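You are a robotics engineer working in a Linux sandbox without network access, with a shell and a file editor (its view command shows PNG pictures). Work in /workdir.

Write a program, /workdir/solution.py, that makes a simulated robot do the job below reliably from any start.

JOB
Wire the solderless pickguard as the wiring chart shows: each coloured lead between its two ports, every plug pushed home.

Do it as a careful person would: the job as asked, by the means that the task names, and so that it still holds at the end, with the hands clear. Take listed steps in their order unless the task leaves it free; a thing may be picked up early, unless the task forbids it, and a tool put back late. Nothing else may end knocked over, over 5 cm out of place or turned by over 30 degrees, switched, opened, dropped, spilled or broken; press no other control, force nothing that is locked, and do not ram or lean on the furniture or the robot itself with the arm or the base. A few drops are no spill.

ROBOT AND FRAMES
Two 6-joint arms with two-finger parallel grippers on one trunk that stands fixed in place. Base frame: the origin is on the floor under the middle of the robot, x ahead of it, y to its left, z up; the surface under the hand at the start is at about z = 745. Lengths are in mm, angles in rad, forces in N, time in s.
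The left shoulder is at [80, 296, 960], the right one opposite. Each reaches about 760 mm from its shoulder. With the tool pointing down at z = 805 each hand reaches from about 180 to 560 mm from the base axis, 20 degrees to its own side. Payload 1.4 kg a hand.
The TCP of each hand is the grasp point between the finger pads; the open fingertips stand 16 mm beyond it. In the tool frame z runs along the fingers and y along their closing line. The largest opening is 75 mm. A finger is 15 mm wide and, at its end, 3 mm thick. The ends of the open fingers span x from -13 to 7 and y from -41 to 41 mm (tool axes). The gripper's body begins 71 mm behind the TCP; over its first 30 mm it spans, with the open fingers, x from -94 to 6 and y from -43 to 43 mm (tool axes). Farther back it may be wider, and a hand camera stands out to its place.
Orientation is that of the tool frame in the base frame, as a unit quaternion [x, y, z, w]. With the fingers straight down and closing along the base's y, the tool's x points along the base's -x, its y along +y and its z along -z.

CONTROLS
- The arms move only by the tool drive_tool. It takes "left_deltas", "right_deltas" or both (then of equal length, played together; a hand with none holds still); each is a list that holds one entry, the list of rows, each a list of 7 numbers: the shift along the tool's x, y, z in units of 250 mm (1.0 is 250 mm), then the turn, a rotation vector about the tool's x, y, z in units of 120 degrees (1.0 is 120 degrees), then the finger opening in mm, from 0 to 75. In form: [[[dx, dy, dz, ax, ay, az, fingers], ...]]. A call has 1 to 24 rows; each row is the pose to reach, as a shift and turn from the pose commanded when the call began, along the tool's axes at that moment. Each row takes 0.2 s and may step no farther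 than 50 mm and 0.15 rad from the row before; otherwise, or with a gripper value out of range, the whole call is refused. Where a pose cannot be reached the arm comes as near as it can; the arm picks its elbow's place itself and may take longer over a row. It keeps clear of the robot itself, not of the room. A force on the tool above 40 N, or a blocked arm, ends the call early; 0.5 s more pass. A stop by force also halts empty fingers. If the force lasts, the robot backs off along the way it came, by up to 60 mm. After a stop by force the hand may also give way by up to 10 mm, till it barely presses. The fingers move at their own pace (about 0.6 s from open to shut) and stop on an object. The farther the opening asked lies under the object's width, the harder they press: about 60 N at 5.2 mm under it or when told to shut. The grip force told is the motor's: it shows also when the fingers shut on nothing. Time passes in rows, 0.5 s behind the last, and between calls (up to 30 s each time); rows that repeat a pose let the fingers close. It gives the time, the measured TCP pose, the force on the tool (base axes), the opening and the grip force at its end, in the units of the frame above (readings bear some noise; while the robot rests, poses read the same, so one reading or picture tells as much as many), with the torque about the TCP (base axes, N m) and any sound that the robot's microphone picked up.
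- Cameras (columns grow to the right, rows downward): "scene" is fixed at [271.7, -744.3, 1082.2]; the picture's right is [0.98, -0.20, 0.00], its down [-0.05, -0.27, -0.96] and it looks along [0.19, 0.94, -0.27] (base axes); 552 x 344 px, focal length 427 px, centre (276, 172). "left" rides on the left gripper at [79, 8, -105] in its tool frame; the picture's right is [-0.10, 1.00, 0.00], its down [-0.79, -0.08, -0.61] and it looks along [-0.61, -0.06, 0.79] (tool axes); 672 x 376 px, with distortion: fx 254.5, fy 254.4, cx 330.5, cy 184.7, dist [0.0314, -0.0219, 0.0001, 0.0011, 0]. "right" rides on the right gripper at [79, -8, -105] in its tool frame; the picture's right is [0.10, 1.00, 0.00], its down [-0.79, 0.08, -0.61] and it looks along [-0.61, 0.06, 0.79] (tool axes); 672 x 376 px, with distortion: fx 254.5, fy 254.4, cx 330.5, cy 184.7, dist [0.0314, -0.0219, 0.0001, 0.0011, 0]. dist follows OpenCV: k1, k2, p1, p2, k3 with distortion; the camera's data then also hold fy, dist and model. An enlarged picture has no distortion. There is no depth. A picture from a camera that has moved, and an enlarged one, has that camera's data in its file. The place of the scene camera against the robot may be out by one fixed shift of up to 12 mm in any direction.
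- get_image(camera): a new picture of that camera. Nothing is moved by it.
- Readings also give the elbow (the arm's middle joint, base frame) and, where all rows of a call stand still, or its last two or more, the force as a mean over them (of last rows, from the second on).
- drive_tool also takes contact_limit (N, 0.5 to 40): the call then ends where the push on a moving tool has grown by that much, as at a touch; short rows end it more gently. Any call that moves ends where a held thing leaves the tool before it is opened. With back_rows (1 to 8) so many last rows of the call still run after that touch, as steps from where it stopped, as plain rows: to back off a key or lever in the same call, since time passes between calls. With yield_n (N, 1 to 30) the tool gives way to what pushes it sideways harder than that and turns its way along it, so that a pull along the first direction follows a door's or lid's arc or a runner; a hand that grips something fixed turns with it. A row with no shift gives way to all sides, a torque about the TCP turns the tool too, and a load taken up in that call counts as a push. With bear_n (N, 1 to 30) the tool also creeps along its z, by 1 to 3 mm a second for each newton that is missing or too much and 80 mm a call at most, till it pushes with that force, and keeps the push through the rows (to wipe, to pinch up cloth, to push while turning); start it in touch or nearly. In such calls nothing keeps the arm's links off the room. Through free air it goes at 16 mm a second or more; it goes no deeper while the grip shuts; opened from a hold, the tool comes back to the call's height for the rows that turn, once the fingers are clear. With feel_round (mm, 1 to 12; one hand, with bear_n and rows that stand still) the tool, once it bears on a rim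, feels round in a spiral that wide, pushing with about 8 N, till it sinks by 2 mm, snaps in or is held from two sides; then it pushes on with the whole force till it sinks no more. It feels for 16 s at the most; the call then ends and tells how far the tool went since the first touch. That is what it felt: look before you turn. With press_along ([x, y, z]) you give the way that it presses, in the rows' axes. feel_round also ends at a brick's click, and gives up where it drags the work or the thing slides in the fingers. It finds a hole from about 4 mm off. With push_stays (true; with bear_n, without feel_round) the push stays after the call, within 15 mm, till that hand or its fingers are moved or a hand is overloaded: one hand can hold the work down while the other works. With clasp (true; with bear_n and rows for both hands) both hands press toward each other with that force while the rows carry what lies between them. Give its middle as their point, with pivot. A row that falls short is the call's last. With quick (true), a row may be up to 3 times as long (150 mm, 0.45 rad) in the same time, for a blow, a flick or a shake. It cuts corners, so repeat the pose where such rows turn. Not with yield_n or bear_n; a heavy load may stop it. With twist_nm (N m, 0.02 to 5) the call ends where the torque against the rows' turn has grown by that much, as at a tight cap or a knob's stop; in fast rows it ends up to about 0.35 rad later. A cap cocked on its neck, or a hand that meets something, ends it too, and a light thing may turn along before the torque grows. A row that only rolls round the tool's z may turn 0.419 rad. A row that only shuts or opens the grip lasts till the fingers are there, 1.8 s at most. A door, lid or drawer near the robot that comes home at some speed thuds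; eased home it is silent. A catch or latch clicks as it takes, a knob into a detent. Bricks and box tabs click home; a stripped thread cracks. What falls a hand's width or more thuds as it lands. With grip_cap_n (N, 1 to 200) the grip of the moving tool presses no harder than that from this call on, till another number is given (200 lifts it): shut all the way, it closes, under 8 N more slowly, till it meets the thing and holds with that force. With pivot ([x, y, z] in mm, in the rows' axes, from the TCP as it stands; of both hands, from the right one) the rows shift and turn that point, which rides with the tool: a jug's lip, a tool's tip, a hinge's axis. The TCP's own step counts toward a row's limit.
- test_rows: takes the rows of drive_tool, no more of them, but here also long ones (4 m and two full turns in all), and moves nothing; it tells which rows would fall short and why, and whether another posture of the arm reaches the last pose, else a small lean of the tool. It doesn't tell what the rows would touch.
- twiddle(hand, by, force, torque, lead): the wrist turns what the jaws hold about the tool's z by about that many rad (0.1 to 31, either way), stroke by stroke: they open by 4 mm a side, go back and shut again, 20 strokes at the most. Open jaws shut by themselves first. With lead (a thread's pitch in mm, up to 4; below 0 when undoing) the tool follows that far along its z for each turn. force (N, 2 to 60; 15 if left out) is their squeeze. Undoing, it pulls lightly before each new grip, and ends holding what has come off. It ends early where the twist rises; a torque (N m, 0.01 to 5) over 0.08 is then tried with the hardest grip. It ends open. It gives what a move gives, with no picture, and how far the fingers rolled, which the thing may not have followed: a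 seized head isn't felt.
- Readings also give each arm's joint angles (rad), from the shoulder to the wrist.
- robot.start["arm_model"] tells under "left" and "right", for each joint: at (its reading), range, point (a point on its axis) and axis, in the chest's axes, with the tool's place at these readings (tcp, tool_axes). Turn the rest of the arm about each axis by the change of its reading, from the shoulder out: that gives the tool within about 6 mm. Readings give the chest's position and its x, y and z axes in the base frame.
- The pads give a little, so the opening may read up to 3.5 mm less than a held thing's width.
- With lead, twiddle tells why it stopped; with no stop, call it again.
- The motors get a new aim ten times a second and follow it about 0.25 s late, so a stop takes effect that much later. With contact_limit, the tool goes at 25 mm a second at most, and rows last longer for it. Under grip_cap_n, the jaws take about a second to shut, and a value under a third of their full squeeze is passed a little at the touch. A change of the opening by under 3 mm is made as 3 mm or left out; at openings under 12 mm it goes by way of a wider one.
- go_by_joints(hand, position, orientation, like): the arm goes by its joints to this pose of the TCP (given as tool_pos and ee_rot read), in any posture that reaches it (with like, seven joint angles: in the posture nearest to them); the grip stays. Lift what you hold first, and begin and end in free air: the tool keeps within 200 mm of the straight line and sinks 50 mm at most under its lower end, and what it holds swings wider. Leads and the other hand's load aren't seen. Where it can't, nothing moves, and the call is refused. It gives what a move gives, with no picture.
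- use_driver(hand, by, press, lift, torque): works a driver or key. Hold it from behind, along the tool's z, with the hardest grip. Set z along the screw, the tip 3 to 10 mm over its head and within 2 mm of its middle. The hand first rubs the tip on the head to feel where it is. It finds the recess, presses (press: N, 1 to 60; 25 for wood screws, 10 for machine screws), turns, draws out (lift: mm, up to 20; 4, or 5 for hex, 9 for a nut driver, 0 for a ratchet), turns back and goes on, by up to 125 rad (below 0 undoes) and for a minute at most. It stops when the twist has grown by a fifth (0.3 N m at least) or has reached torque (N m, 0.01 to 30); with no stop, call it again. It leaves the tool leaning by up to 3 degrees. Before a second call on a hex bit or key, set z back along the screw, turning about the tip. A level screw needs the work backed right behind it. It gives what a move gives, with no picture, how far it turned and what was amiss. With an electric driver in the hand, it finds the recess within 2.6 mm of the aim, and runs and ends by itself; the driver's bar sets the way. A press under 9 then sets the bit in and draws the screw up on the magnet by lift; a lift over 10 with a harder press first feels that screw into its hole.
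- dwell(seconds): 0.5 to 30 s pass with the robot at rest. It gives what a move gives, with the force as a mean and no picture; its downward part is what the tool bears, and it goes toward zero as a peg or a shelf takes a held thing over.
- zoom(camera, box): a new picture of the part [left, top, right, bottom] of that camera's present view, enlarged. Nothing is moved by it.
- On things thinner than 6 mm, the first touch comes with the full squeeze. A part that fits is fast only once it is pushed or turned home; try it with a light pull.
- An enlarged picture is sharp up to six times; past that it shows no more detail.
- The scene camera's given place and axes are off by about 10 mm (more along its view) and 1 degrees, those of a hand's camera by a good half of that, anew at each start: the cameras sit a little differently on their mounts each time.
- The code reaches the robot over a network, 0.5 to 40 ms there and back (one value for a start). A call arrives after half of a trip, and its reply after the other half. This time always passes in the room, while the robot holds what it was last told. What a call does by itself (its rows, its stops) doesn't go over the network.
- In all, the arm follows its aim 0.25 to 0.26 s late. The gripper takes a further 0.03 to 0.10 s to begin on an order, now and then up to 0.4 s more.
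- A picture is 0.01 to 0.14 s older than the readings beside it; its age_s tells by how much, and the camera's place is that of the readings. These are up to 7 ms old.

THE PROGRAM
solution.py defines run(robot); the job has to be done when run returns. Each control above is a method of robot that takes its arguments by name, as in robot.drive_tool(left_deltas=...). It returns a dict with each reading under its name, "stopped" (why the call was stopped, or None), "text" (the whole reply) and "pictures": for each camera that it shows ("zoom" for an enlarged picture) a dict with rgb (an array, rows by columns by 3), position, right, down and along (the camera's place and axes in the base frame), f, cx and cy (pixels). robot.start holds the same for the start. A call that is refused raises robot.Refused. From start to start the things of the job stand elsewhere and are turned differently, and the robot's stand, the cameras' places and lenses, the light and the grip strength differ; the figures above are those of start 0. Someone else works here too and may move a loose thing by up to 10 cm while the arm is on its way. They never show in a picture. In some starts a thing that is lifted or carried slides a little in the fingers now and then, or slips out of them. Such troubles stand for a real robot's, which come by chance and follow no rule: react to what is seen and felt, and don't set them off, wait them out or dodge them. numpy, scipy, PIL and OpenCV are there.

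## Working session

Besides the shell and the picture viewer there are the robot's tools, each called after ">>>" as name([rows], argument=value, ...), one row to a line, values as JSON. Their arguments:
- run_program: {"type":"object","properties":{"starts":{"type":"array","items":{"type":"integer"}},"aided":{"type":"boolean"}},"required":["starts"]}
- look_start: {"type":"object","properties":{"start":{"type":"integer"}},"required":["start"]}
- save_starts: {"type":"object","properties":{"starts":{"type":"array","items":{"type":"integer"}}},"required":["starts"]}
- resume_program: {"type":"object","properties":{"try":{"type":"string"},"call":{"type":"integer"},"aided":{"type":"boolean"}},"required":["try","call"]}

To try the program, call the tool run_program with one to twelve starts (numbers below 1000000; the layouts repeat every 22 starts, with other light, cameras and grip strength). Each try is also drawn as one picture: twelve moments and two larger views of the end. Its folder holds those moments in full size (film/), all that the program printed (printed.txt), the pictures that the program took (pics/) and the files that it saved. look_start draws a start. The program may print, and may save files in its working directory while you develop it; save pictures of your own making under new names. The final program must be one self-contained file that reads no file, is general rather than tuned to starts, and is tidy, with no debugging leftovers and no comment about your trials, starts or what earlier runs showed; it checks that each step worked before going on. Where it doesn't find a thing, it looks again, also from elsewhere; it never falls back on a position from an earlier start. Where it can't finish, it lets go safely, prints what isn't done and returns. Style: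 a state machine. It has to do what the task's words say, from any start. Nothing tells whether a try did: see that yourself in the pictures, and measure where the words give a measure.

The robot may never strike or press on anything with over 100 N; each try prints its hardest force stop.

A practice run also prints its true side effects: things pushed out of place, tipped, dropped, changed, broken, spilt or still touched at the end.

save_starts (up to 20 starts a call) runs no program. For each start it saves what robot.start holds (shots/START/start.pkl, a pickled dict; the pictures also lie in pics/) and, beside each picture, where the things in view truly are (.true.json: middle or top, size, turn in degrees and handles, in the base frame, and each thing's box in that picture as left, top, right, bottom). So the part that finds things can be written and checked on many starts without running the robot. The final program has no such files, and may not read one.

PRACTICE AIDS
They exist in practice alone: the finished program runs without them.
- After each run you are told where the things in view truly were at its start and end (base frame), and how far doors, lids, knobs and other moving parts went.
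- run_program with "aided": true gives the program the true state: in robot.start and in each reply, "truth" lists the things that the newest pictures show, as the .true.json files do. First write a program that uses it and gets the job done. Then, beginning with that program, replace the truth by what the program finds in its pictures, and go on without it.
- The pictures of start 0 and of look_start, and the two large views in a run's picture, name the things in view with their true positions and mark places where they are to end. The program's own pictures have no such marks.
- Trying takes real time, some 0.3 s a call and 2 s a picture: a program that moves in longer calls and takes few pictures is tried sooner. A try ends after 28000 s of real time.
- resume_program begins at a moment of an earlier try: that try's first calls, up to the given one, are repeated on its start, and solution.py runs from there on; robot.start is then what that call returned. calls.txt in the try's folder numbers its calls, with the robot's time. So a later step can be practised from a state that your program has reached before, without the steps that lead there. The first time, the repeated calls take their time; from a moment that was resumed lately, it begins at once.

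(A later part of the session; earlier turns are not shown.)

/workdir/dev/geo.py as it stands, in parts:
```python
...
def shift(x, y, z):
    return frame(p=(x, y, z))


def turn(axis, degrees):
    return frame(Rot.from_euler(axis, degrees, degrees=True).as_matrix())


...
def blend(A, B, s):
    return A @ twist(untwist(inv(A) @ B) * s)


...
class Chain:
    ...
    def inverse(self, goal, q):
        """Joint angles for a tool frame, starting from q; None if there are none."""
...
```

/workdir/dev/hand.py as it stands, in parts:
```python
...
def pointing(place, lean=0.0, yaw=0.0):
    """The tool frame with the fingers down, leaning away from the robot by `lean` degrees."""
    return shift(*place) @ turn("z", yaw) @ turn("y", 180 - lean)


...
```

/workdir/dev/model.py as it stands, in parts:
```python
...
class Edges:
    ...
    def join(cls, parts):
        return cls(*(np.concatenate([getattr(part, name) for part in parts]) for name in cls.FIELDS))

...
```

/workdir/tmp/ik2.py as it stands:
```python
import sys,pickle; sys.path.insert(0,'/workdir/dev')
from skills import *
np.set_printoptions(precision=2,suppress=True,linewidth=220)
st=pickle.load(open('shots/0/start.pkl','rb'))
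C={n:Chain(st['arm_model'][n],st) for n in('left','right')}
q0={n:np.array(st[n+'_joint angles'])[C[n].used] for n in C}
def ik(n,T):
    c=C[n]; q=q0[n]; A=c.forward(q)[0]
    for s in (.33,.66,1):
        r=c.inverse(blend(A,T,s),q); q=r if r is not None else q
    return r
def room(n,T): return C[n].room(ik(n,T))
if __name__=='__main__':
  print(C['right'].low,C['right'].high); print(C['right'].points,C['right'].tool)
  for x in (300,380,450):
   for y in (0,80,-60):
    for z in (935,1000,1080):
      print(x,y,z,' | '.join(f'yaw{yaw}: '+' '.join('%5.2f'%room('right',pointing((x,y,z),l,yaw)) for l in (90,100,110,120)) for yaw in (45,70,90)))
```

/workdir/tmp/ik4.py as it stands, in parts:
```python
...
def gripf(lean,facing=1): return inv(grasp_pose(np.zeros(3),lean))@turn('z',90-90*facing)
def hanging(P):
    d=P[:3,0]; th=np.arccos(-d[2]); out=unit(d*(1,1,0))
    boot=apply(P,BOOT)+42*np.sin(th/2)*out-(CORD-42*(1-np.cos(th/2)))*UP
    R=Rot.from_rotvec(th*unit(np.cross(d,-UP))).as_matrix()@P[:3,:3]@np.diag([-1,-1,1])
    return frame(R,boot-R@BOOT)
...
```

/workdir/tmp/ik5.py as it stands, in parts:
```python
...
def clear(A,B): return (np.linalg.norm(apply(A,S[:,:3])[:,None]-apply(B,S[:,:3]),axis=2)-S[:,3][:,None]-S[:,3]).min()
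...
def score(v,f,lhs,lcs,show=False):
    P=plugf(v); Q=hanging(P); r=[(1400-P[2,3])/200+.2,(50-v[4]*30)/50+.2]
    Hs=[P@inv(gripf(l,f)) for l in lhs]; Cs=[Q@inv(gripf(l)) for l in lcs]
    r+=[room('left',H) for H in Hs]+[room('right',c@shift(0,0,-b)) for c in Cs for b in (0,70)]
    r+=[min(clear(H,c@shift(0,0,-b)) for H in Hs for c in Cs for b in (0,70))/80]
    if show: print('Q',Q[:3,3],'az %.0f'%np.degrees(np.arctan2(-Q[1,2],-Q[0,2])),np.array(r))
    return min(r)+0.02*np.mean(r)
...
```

```bash
cd /workdir; cat > tmp/ik6.py <<'E'
from ik5 import *
for p in ((500,130,1300),(520,180,1290),(500,130,1260),(530,130,1330)):
  for o in ((-75,0,70),(-80,0,75),(-70,10,75)):
    v=np.r_[np.array(p)/100,np.array(o)/30]; print(p,o)
    score(v,1,(8,36),(10,26),True); score(v,-1,(12,30),(8,20),True)
E
time python3 tmp/ik6.py
```

```text
(500, 130, 1300) (-75, 0, 70)
Q [ 508.57   98.03 1161.41] az 35 [ 0.7   1.2  -1.    0.73  0.91  0.82  0.37  0.17  0.52]
Q [ 508.57   98.03 1161.41] az 35 [ 0.7   1.2  -1.   -1.    0.98  0.9   0.57  0.41  0.43]
(500, 130, 1300) (-80, 0, 75)
Q [ 505.92   96.43 1160.41] az 25 [0.7  1.2  0.75 0.65 0.89 0.79 0.34 0.13 0.4 ]
Q [ 505.92   96.43 1160.41] az 25 [ 0.7   1.2   0.13 -1.    0.97  0.88  0.54  0.36  0.35]
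(500, 130, 1300) (-70, 10, 75)
Q [ 512.28   96.25 1164.36] az 35 [0.7  1.   0.67 0.81 0.92 0.83 0.39 0.18 0.42]
Q [ 512.28   96.25 1164.36] az 35 [ 0.7   1.   -1.   -1.    0.99  0.91  0.58  0.42  0.34]
(520, 180, 1290) (-75, 0, 70)
Q [ 528.57  148.03 1151.41] az 35 [0.75 1.2  0.58 0.68 0.94 0.8  0.42 0.2  0.52]
Q [ 528.57  148.03 1151.41] az 35 [ 0.75  1.2   0.08 -1.    1.01  0.88  0.61  0.41  0.43]
(520, 180, 1290) (-80, 0, 75)
Q [ 525.92  146.43 1150.41] az 25 [0.75 1.2  0.69 0.61 0.93 0.78 0.4  0.16 0.4 ]
Q [ 525.92  146.43 1150.41] az 25 [ 0.75  1.2   0.25 -1.    1.    0.87  0.59  0.38  0.35]
(520, 180, 1290) (-70, 10, 75)
Q [ 532.28  146.25 1154.36] az 35 [0.75 1.   0.81 0.79 0.95 0.81 0.44 0.21 0.42]
Q [ 532.28  146.25 1154.36] az 35 [ 0.75  1.   -1.   -1.    1.02  0.89  0.62  0.43  0.34]
(500, 130, 1260) (-75, 0, 70)
Q [ 508.57   98.03 1121.41] az 35 [0.9  1.2  0.67 0.73 0.75 0.65 0.23 0.   0.52]
Q [ 508.57   98.03 1121.41] az 35 [ 0.9   1.2  -1.   -1.    0.82  0.73  0.42  0.24  0.43]
(500, 130, 1260) (-80, 0, 75)
Q [ 505.92   96.43 1120.41] az 25 [ 0.9   1.2   0.75  0.65  0.74  0.62  0.2  -1.    0.4 ]
Q [ 505.92   96.43 1120.41] az 25 [ 0.9   1.2   0.13 -1.    0.81  0.71  0.39  0.2   0.35]
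(500, 130, 1260) (-70, 10, 75)
Q [ 512.28   96.25 1124.36] az 35 [0.9  1.   0.67 0.81 0.77 0.66 0.24 0.02 0.42]
Q [ 512.28   96.25 1124.36] az 35 [ 0.9   1.   -1.   -1.    0.84  0.75  0.43  0.25  0.34]
(530, 130, 1330) (-75, 0, 70)
Q [ 538.57   98.03 1191.41] az 35 [ 0.55  1.2  -1.    0.55  1.05  0.94  0.52  0.32  0.52]
Q [ 538.57   98.03 1191.41] az 35 [ 0.55  1.2  -1.   -1.    1.12  1.02  0.71  0.55  0.43]
(530, 130, 1330) (-80, 0, 75)
Q [ 535.92   96.43 1190.41] az 25 [ 0.55  1.2  -1.    0.64  1.04  0.92  0.49  0.28  0.4 ]
Q [ 535.92   96.43 1190.41] az 25 [ 0.55  1.2  -1.   -1.    1.11  1.01  0.69  0.51  0.35]
(530, 130, 1330) (-70, 10, 75)
Q [ 542.28   96.25 1194.36] az 35 [ 0.55  1.   -1.    0.81  1.06  0.96  0.53  0.33  0.42]
Q [ 542.28   96.25 1194.36] az 35 [ 0.55  1.   -1.   -1.    1.13  1.04  0.72  0.56  0.34]
real	0m1.200s
user	0m1.305s
sys	0m0.050s
```

```bash
cd /workdir; python3 - <<'E'
import re
s=open('tmp/ik2.py').read()
s=s.replace("    return r\n","""    if r is None:
        for w in (-1,0,1):
            r=c.inverse(T,np.array([np.arctan2(T[1,3]-c.points[0,1],T[0,3]),0.1,1.4,0.2,1.57,w]))
            if r is not None: break
    return r
""")
open('tmp/ik2.py','w').write(s)
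E
cat > tmp/ik6.py <<'E'
from ik5 import *
for p in ((420,180,1330),(460,180,1320),(460,120,1320),(500,180,1310)):
  for o in ((-75,5,72),(-84,-5,68),(-84,0,60)):
    v=np.r_[np.array(p)/100,np.array(o)/30]; print(p,o)
    score(v,1,(8,36),(10,24),True); score(v,-1,(12,30),(8,14),True)
E
time python3 tmp/ik6.py
```

```text
(420, 180, 1330) (-75, 5, 72)
Q [ 428.9   146.77 1192.97] az 33 [0.55 1.1  0.43 0.76 1.   0.91 0.5  0.32 0.48]
Q [ 428.9   146.77 1192.97] az 33 [ 0.55  1.1  -1.   -1.    1.07  1.    0.85  0.74  0.41]
(420, 180, 1330) (-84, -5, 68)
Q [ 423.32  148.43 1189.86] az 28 [0.55 1.3  0.27 0.45 0.96 0.85 0.46 0.26 0.55]
Q [ 423.32  148.43 1189.86] az 28 [ 0.55  1.3   0.09 -1.    0.96  0.85  0.82  0.69  0.45]
(420, 180, 1330) (-84, 0, 60)
Q [ 423.26  148.97 1193.3 ] az 36 [ 0.55  1.2  -1.    0.23  1.    0.92  0.51  0.33  0.78]
Q [ 423.26  148.97 1193.3 ] az 36 [ 0.55  1.2  -1.   -1.    1.08  1.01  0.86  0.75  0.65]
(460, 180, 1320) (-75, 5, 72)
Q [ 468.9   146.77 1182.97] az 33 [0.6  1.1  0.54 0.75 0.99 0.89 0.51 0.32 0.48]
Q [ 468.9   146.77 1182.97] az 33 [ 0.6   1.1  -1.   -1.    1.06  0.97  0.85  0.72  0.41]
(460, 180, 1320) (-84, -5, 68)
Q [ 463.32  148.43 1179.86] az 28 [0.6  1.3  0.37 0.52 0.97 0.86 0.48 0.27 0.55]
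Q [ 463.32  148.43 1179.86] az 28 [ 0.6   1.3   0.24 -1.    1.04  0.95  0.82  0.68  0.45]
(460, 180, 1320) (-84, 0, 60)
Q [ 463.26  148.97 1183.3 ] az 36 [ 0.6   1.2  -1.    0.29  0.99  0.9   0.51  0.33  0.78]
Q [ 463.26  148.97 1183.3 ] az 36 [ 0.6   1.2  -1.   -1.    1.06  0.98  0.85  0.73  0.65]
(460, 120, 1320) (-75, 5, 72)
Q [ 468.9    86.77 1182.97] az 33 [0.6  1.1  0.08 0.79 0.96 0.9  0.47 0.31 0.48]
Q [ 468.9    86.77 1182.97] az 33 [ 0.6   1.1  -1.   -1.    1.03  0.96  0.82  0.73  0.41]
(460, 120, 1320) (-84, -5, 68)
Q [ 463.32   88.43 1179.86] az 28 [ 0.6   1.3  -1.    0.53  0.94  0.87  0.43  0.26  0.55]
Q [ 463.32   88.43 1179.86] az 28 [ 0.6   1.3  -1.   -1.    1.01  0.96  0.79  0.69  0.45]
(460, 120, 1320) (-84, 0, 60)
Q [ 463.26   88.97 1183.3 ] az 36 [ 0.6   1.2  -1.    0.26  0.96  0.9   0.47  0.32  0.78]
Q [ 463.26   88.97 1183.3 ] az 36 [ 0.6   1.2  -1.   -1.    1.03  0.94  0.82  0.74  0.65]
(500, 180, 1310) (-75, 5, 72)
Q [ 508.9   146.77 1172.97] az 33 [0.65 1.1  0.6  0.74 0.99 0.87 0.53 0.32 0.48]
Q [ 508.9   146.77 1172.97] az 33 [ 0.65  1.1   0.01 -1.    1.06  0.95  0.85  0.71  0.41]
(500, 180, 1310) (-84, -5, 68)
Q [ 503.32  148.43 1169.86] az 28 [0.65 1.3  0.43 0.55 0.98 0.85 0.5  0.28 0.55]
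Q [ 503.32  148.43 1169.86] az 28 [ 0.65  1.3   0.29 -1.    1.05  0.93  0.83  0.68  0.45]
(500, 180, 1310) (-84, 0, 60)
Q [ 503.26  148.97 1173.3 ] az 36 [ 0.65  1.2  -1.    0.3   0.99  0.87  0.53  0.32  0.78]
Q [ 503.26  148.97 1173.3 ] az 36 [ 0.65  1.2  -1.   -1.    1.06  0.95  0.85  0.71  0.65]
real	0m1.723s
user	0m1.863s
sys	0m0.039s
```

```bash
cd /workdir; cat > tmp/ik6.py <<'E'
from ik5 import *
for f,roll,lean,yaw in ((1,72,85,0),(1,72,80,-5),(1,65,80,-10),(-1,-50,85,0),(-1,-50,95,5),(-1,-60,90,10)):
  H=pointing((460,170,1315),lean,yaw)@turn('z',roll); print(f,roll,lean,yaw,'room %.2f'%room('left',H))
  for lh in (8,20,36):
    P=H@gripf(lh,f); Q=hanging(P); Cs=[Q@inv(gripf(l))@shift(0,0,-b) for l in ((10,24) if f>0 else (8,14)) for b in (0,70)]
    print('   ',lh,Q[:3,3],'az %.0f'%np.degrees(np.arctan2(-Q[1,2],-Q[0,2])),'exit',P[:3,0],np.array([room('right',c) for c in Cs]),'clear %.0f'%min(clear(H,c) for c in Cs))
E
time python3 tmp/ik6.py
```

```text
1 72 85 0 room 0.87
    8 [ 487.48  133.61 1178.34] az 18 exit [ 0.17 -0.94  0.29] [0.86 0.76 0.45 0.22] clear 14
    20 [ 494.45  139.06 1177.6 ] az 33 exit [ 0.37 -0.89  0.26] [0.99 0.88 0.51 0.32] clear 23
    36 [ 501.15  147.96 1176.19] az 53 exit [ 0.61 -0.77  0.2 ] [1.   0.88 0.53 0.34] clear 39
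1 72 80 -5 room 0.90
    8 [ 484.73  132.96 1177.18] az 19 exit [ 0.11 -0.95  0.28] [0.9  0.79 0.44 0.22] clear 26
    20 [ 491.53  137.84 1176.01] az 34 exit [ 0.31 -0.92  0.23] [0.98 0.87 0.51 0.31] clear 35
    36 [ 498.25  145.89 1174.11] az 53 exit [ 0.55 -0.82  0.14] [0.99 0.87 0.52 0.32] clear 51
1 65 80 -10 room 0.94
    8 [ 482.51  130.51 1179.99] az 18 exit [ 0.05 -0.92  0.39] [0.86 0.75 0.44 0.21] clear 28
    20 [ 489.75  135.36 1178.64] az 34 exit [ 0.25 -0.91  0.33] [0.98 0.88 0.51 0.32] clear 42
    36 [ 496.74  143.3  1176.32] az 54 exit [ 0.5  -0.83  0.23] [0.99 0.88 0.52 0.33] clear 63
-1 -50 85 0 room 1.07
    8 [ 474.98  146.1  1158.54] az -1 exit [-0.19 -0.76 -0.62] [0.42 0.3  0.46 0.3 ] clear 14
    20 [ 468.7   146.07 1159.69] az -7 exit [-0.39 -0.72 -0.57] [0.3  0.19 0.36 0.12] clear 15
    36 [ 460.65  147.31 1161.97] az -15 exit [-0.63 -0.62 -0.47] [ 0.17 -1.    0.25 -1.  ] clear 22
-1 -50 95 5 room 1.00
    8 [ 480.47  146.96 1159.65] az -1 exit [-0.02 -0.76 -0.65] [0.44 0.31 0.47 0.33] clear -4
    20 [ 474.04  146.59 1160.13] az -7 exit [-0.22 -0.74 -0.63] [0.32 0.21 0.37 0.16] clear 3
    36 [ 465.69  147.41 1161.58] az -14 exit [-0.48 -0.66 -0.57] [0.18 0.11 0.26 0.02] clear 17
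-1 -60 90 10 room 0.88
    8 [ 481.25  144.83 1161.83] az 5 exit [ 0.01 -0.87 -0.5 ] [0.57 0.44 0.6  0.45] clear 14
    20 [ 474.69  143.71 1162.48] az -2 exit [-0.2  -0.86 -0.47] [0.42 0.3  0.46 0.3 ] clear 19
    36 [ 465.97  143.81 1163.96] az -11 exit [-0.46 -0.79 -0.4 ] [ 0.23  0.14  0.3  -1.  ] clear 24
real	0m0.778s
user	0m0.911s
sys	0m0.059s
```

```bash
cd /workdir; sed -i 's/for f,roll,lean,yaw in .*/for f,roll,lean,yaw in ((1,65,78,-8),(-1,65,78,-8),(-1,65,78,15),(-1,45,80,15),(-1,-100,80,20)):/' tmp/ik6.py; python3 tmp/ik6.py
```

```text
1 65 78 -8 room 0.86
    8 [ 484.17  132.03 1179.48] az 23 exit [ 0.1  -0.92  0.38] [0.97 0.85 0.47 0.25] clear 34
    20 [ 490.94  137.12 1177.96] az 39 exit [ 0.29 -0.9   0.32] [0.99 0.89 0.52 0.33] clear 47
    36 [ 497.32  145.17 1175.46] az 58 exit [ 0.54 -0.82  0.21] [0.99 0.87 0.52 0.31] clear 68
-1 65 78 -8 room 0.86
    8 [ 477.39  196.98 1162.26] az -11 exit [-0.1   0.92 -0.38] [-1. -1. -1. -1.] clear 41
    20 [ 470.96  198.27 1163.65] az -3 exit [-0.29  0.9  -0.32] [0.35 0.24 0.4  0.31] clear 37
    36 [ 462.31  198.29 1165.94] az 8 exit [-0.54  0.82 -0.21] [0.55 0.44 0.58 0.48] clear 36
-1 65 78 15 room 0.62
    8 [ 465.47  201.63 1162.26] az 12 exit [-0.45  0.81 -0.38] [0.64 0.52 0.66 0.56] clear 41
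    20 [ 459.04  200.3  1163.65] az 20 exit [-0.62  0.71 -0.32] [0.8  0.69 0.81 0.61] clear 37
    36 [ 451.07  196.95 1165.94] az 31 exit [-0.81  0.54 -0.21] [1.04 0.91 0.82 0.66] clear 36
-1 45 80 15 room 0.63
    8 [ 466.97  194.02 1156.91] az 14 exit [-0.43  0.61 -0.67] [0.68 0.57 0.7  0.55] clear 21
    20 [ 461.1   192.55 1158.46] az 19 exit [-0.61  0.52 -0.59] [0.78 0.68 0.78 0.58] clear 19
    36 [ 453.93  189.57 1161.29] az 27 exit [-0.8   0.38 -0.46] [0.94 0.84 0.79 0.62] clear 21
-1 -100 80 20 room 0.09
    8 [ 488.99  138.68 1175.27] az 22 exit [ 0.23 -0.95  0.19] [0.97 0.87 0.81 0.66] clear 14
    20 [ 481.39  134.58 1175.84] az 8 exit [ 0.03 -0.98  0.22] [0.63 0.5  0.65 0.53] clear 9
    36 [ 469.84  131.87 1176.24] az -12 exit [-0.25 -0.94  0.24] [ 0.23  0.13  0.29 -1.  ] clear 4
```

```bash
cd /workdir; cat > tmp/ik7.py <<'E'
from ik5 import *
def path(n,A,B,q):
    r=[]
    for s in np.linspace(0,1,15):
        q2=C[n].inverse(blend(A,B,s),q); r.append(C[n].room(q2)); q=q if q2 is None else q2
    return min(r)
H=pointing((460,170,1315),78,-8)@turn('z',65)
for x,y,l in ((390,100,12),(390,414,12),(290,250,12),(290,364,12),(550,414,24)):
    A=pointing((x+80,y,990),l); print('up',x,y,'%.2f'%path('left',A,H,ik('left',A)))
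for lh,lc in ((12,12),(12,24),(36,12),(24,24)):
  Cc=hanging(H@gripf(lh))@inv(gripf(lc))
  for A in (pointing((280,-400,970),5),):
    print('catcher path %.2f'%path('right',A,Cc@shift(0,0,-70),ik('right',A)))
  for x,y in ((333,60),(270,-80),(433,-40),(490,40),(433,100),(400,-120)):
    out=[]
    for first in (1,-1):
      m=np.array([x,y-first*52,900.])
      E=[shift(*m)@shift(0,s*52,0)@turn('x',-s*20)@inv(gripf(l)) for s,l in ((1,lh),(-1,lc))]
      cl=min(clear(blend(H,E[0],s),blend(Cc,E[1],s)) for s in np.linspace(0,1,15))
      out.append('L %.2f R %.2f clear %.0f'%(path('left',H,E[0],ik('left',H)),path('right',Cc,E[1],ik('right',Cc)),cl))
    print('  ',lh,lc,x,y,out)
for tilt in (25,30,35,40):
  print(tilt,[round(clear(inv(gripf(12)),shift(0,-d,dz)@turn('x',tilt)@inv(gripf(12)))) for d in (90,100,110) for dz in (0,25)])
E
python3 tmp/ik7.py
```

```text
Traceback (most recent call last):
  File "/workdir/tmp/ik7.py", line 9, in <module>
    A=pointing((x+80,y,990),l); print('up',x,y,'%.2f'%path('left',A,H,ik('left',A)))
                                                      ~~~~^^^^^^^^^^^^^^^^^^^^^^^^^
  File "/workdir/tmp/ik7.py", line 5, in path
    q2=C[n].inverse(blend(A,B,s),q); r.append(C[n].room(q2)); q=q if q2 is None else q2
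  File "/workdir/dev/geo.py", line 85, in inverse
    T, J = self.forward(q)
           ~~~~~~~~~~~~^^^
  File "/workdir/dev/geo.py", line 72, in forward
    for point, axis, K, a in zip(self.points, self.axes, self.cross, q - self.at):
                                                                     ~~^~~~~~~~~
TypeError: unsupported operand type(s) for -: 'NoneType' and 'float'
```

```bash
cd /workdir; sed -i 's/(550,414,24)/(390,414,24)/' tmp/ik7.py; python3 tmp/ik7.py
```

```text
Traceback (most recent call last):
  File "/workdir/tmp/ik7.py", line 9, in <module>
    A=pointing((x+80,y,990),l); print('up',x,y,'%.2f'%path('left',A,H,ik('left',A)))
                                                      ~~~~^^^^^^^^^^^^^^^^^^^^^^^^^
  File "/workdir/tmp/ik7.py", line 5, in path
    q2=C[n].inverse(blend(A,B,s),q); r.append(C[n].room(q2)); q=q if q2 is None else q2
  File "/workdir/dev/geo.py", line 85, in inverse
    T, J = self.forward(q)
           ~~~~~~~~~~~~^^^
  File "/workdir/dev/geo.py", line 72, in forward
    for point, axis, K, a in zip(self.points, self.axes, self.cross, q - self.at):
                                                                     ~~^~~~~~~~~
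TypeError: unsupported operand type(s) for -: 'NoneType' and 'float'
```

```bash
cd /workdir; cat > tmp/ik8.py <<'E'
from ik5 import *
for x in (290,390,470,550):
  for z in (780,860,930,990):
    print(x,z,' | '.join(' '.join('%5.2f'%room('left',pointing((x,y,z),l)) for l in (0,12,24,36)) for y in (100,250,414)))
E
python3 tmp/ik8.py
```

```text
290 780  0.94  0.85  0.68  0.53 |  0.75  0.54  0.34  0.14 |  0.83  0.64  0.44  0.27
290 860  0.65  0.83  0.82  0.66 |  0.71  0.70  0.51  0.32 |  0.69  0.78  0.60  0.43
290 930  0.38  0.56  0.73  0.85 |  0.42  0.60  0.73  0.56 |  0.41  0.59  0.77  0.65
290 990  0.15  0.32  0.49  0.65 |  0.18  0.36  0.53  0.71 |  0.18  0.35  0.52  0.70
390 780  0.73  1.02  1.02  0.82 |  0.85  0.98  0.74  0.52 |  0.82  1.05  0.82  0.61
390 860  0.48  0.75  1.01  0.93 |  0.58  0.85  0.87  0.65 |  0.56  0.83  0.95  0.73
390 930  0.23  0.49  0.74  1.00 |  0.33  0.59  0.84  0.83 |  0.30  0.56  0.82  0.91
390 990 -1.00  0.25  0.51  0.77 |  0.09  0.35  0.61  0.87 |  0.06  0.32  0.58  0.84
470 780  0.47  0.83  1.17  1.13 |  0.63  0.98  1.11  0.87 |  0.59  0.94  1.19  0.94
470 860  0.21  0.58  0.91  1.23 |  0.38  0.72  1.05  0.97 |  0.34  0.68  1.01  1.04
470 930 -1.00  0.32  0.66  0.98 |  0.12  0.47  0.79  1.11 |  0.06  0.43  0.75  1.07
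470 990 -1.00 -1.00  0.41  0.75 | -1.00  0.22  0.55  0.87 | -1.00  0.17  0.52  0.84
550 780 -1.00  0.47  0.95  1.22 | -1.00  0.71  1.12  1.27 | -1.00  0.66  1.08  1.31
550 860 -1.00 -1.00  0.70  1.10 | -1.00  0.46  0.88  1.26 | -1.00  0.39  0.83  1.22
550 930 -1.00 -1.00  0.41  0.86 | -1.00  0.11  0.62  1.01 | -1.00 -1.00  0.57  0.97
550 990 -1.00 -1.00 -1.00  0.61 | -1.00 -1.00  0.35  0.78 | -1.00 -1.00  0.28  0.74
```

```bash
cd /workdir; python3 - <<'E'
s=open('tmp/ik7.py').read()
s=s.replace("A=pointing((x+80,y,990),l); print('up',x,y,'%.2f'%path('left',A,H,ik('left',A)))","A=pointing((x+80,y,990),l+15); print('up',x,y,'%.2f'%path('left',A,H,ik('left',A)))").replace('900.','850.')
open('tmp/ik7.py','w').write(s)
E
python3 tmp/ik7.py
```

```text
up 390 100 0.47
up 390 414 0.60
up 290 250 0.60
up 290 364 0.65
up 390 414 0.86
catcher path 0.33
   12 12 333 60 ['L 0.58 R 0.90 clear 9', 'L 0.62 R 0.90 clear 9']
   12 12 270 -80 ['L 0.47 R 0.60 clear 9', 'L 0.54 R 0.73 clear 9']
   12 12 433 -40 ['L 0.52 R 0.89 clear 9', 'L 0.60 R 0.89 clear 9']
   12 12 490 40 ['L 0.57 R 0.75 clear 9', 'L 0.63 R 0.61 clear 9']
   12 12 433 100 ['L 0.62 R 0.86 clear 9', 'L 0.66 R 0.69 clear 9']
   12 12 400 -120 ['L 0.44 R 0.88 clear 9', 'L 0.54 R 0.90 clear 9']
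catcher path 0.29
   12 24 333 60 ['L 0.58 R 0.49 clear 19', 'L 0.62 R 0.49 clear 19']
   12 24 270 -80 ['L 0.47 R 0.41 clear 19', 'L 0.54 R 0.49 clear 19']
   12 24 433 -40 ['L 0.52 R 0.49 clear 19', 'L 0.60 R 0.49 clear 19']
   12 24 490 40 ['L 0.57 R 0.49 clear 19', 'L 0.63 R 0.49 clear 19']
   12 24 433 100 ['L 0.62 R 0.49 clear 19', 'L 0.66 R 0.49 clear 19']
   12 24 400 -120 ['L 0.44 R 0.49 clear 19', 'L 0.54 R 0.49 clear 19']
catcher path 0.33
   36 12 333 60 ['L 0.62 R 0.92 clear 35', 'L 0.42 R 0.92 clear 35']
   36 12 270 -80 ['L 0.80 R 0.60 clear 35', 'L 0.58 R 0.73 clear 35']
   36 12 433 -40 ['L 0.86 R 0.89 clear 35', 'L 0.86 R 0.89 clear 35']
   36 12 490 40 ['L 0.86 R 0.75 clear 35', 'L 0.86 R 0.61 clear 35']
   36 12 433 100 ['L 0.86 R 0.86 clear 35', 'L 0.76 R 0.69 clear 35']
   36 12 400 -120 ['L 0.85 R 0.88 clear 35', 'L 0.86 R 0.92 clear 35']
catcher path 0.33
   24 24 333 60 ['L 0.74 R 0.52 clear 29', 'L 0.62 R 0.52 clear 29']
   24 24 270 -80 ['L 0.63 R 0.41 clear 29', 'L 0.69 R 0.52 clear 29']
   24 24 433 -40 ['L 0.72 R 0.52 clear 29', 'L 0.77 R 0.52 clear 29']
   24 24 490 40 ['L 0.77 R 0.52 clear 29', 'L 0.81 R 0.52 clear 29']
   24 24 433 100 ['L 0.79 R 0.52 clear 29', 'L 0.81 R 0.52 clear 29']
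   24 24 400 -120 ['L 0.65 R 0.52 clear 29', 'L 0.73 R 0.52 clear 29']
25 [25, 32, 35, 41, 45, 50]
30 [35, 40, 45, 50, 55, 59]
35 [44, 49, 54, 58, 64, 68]
40 [54, 57, 64, 67, 74, 76]
```

```bash
cd /workdir; cat > tmp/ik7.py <<'E'
from ik5 import *
def path(n,W):
    r=[]; q=ik(n,W[0])
    for A,B in zip(W,W[1:]):
      for s in np.linspace(0,1,10):
        q2=C[n].inverse(blend(A,B,s),q); r.append(C[n].room(q2)); q=q if q2 is None else q2
    return min(r)
for f,hy in ((1,-8),):
 H=pointing((460,170,1315),78,hy)@turn('z',65)
 for lh,lc in ((8,8),(12,12),(12,24),(36,12),(24,24)):
  Cc=hanging(H@gripf(lh))@inv(gripf(lc))
  for x,y in ((270,-80),(490,40)):
      m=np.array([x,y,850.])
      E=[shift(*m)@shift(0,s*55,0)@turn('x',-s*20)@inv(gripf(l)) for s,l in ((1,lh),(-1,lc))]
      M=[pointing((460,150,1220),65,-15)@turn('z',10),pointing((460,55,1160),85,40)]
      W=[[H,M[0],E[0]],[Cc,M[1],E[1]]]
      cl=[min(clear(blend(W[0][k],W[0][k+1],s),blend(W[1][k],W[1][k+1],s)) for s in np.linspace(0,1,15)) for k in (0,1)]
      print(lh,lc,x,y,'L %.2f R %.2f'%(path('left',W[0]),path('right',W[1])),np.array(cl))
E
python3 tmp/ik7.py
```

```text
8 8 270 -80 L 0.70 R 0.70 [27.91 52.76]
8 8 490 40 L 0.64 R 0.58 [27.91 52.76]
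12 12 270 -80 L 0.74 R 0.64 [38.79 53.24]
12 12 490 40 L 0.74 R 0.71 [38.79 53.24]
12 24 270 -80 L 0.74 R 0.46 [49.71 55.16]
12 24 490 40 L 0.74 R 0.49 [49.71 55.16]
36 12 270 -80 L 0.74 R 0.64 [56.7  52.92]
36 12 490 40 L 0.74 R 0.71 [56.7  52.92]
24 24 270 -80 L 0.74 R 0.46 [58.29 54.43]
24 24 490 40 L 0.74 R 0.52 [58.29 54.43]
```

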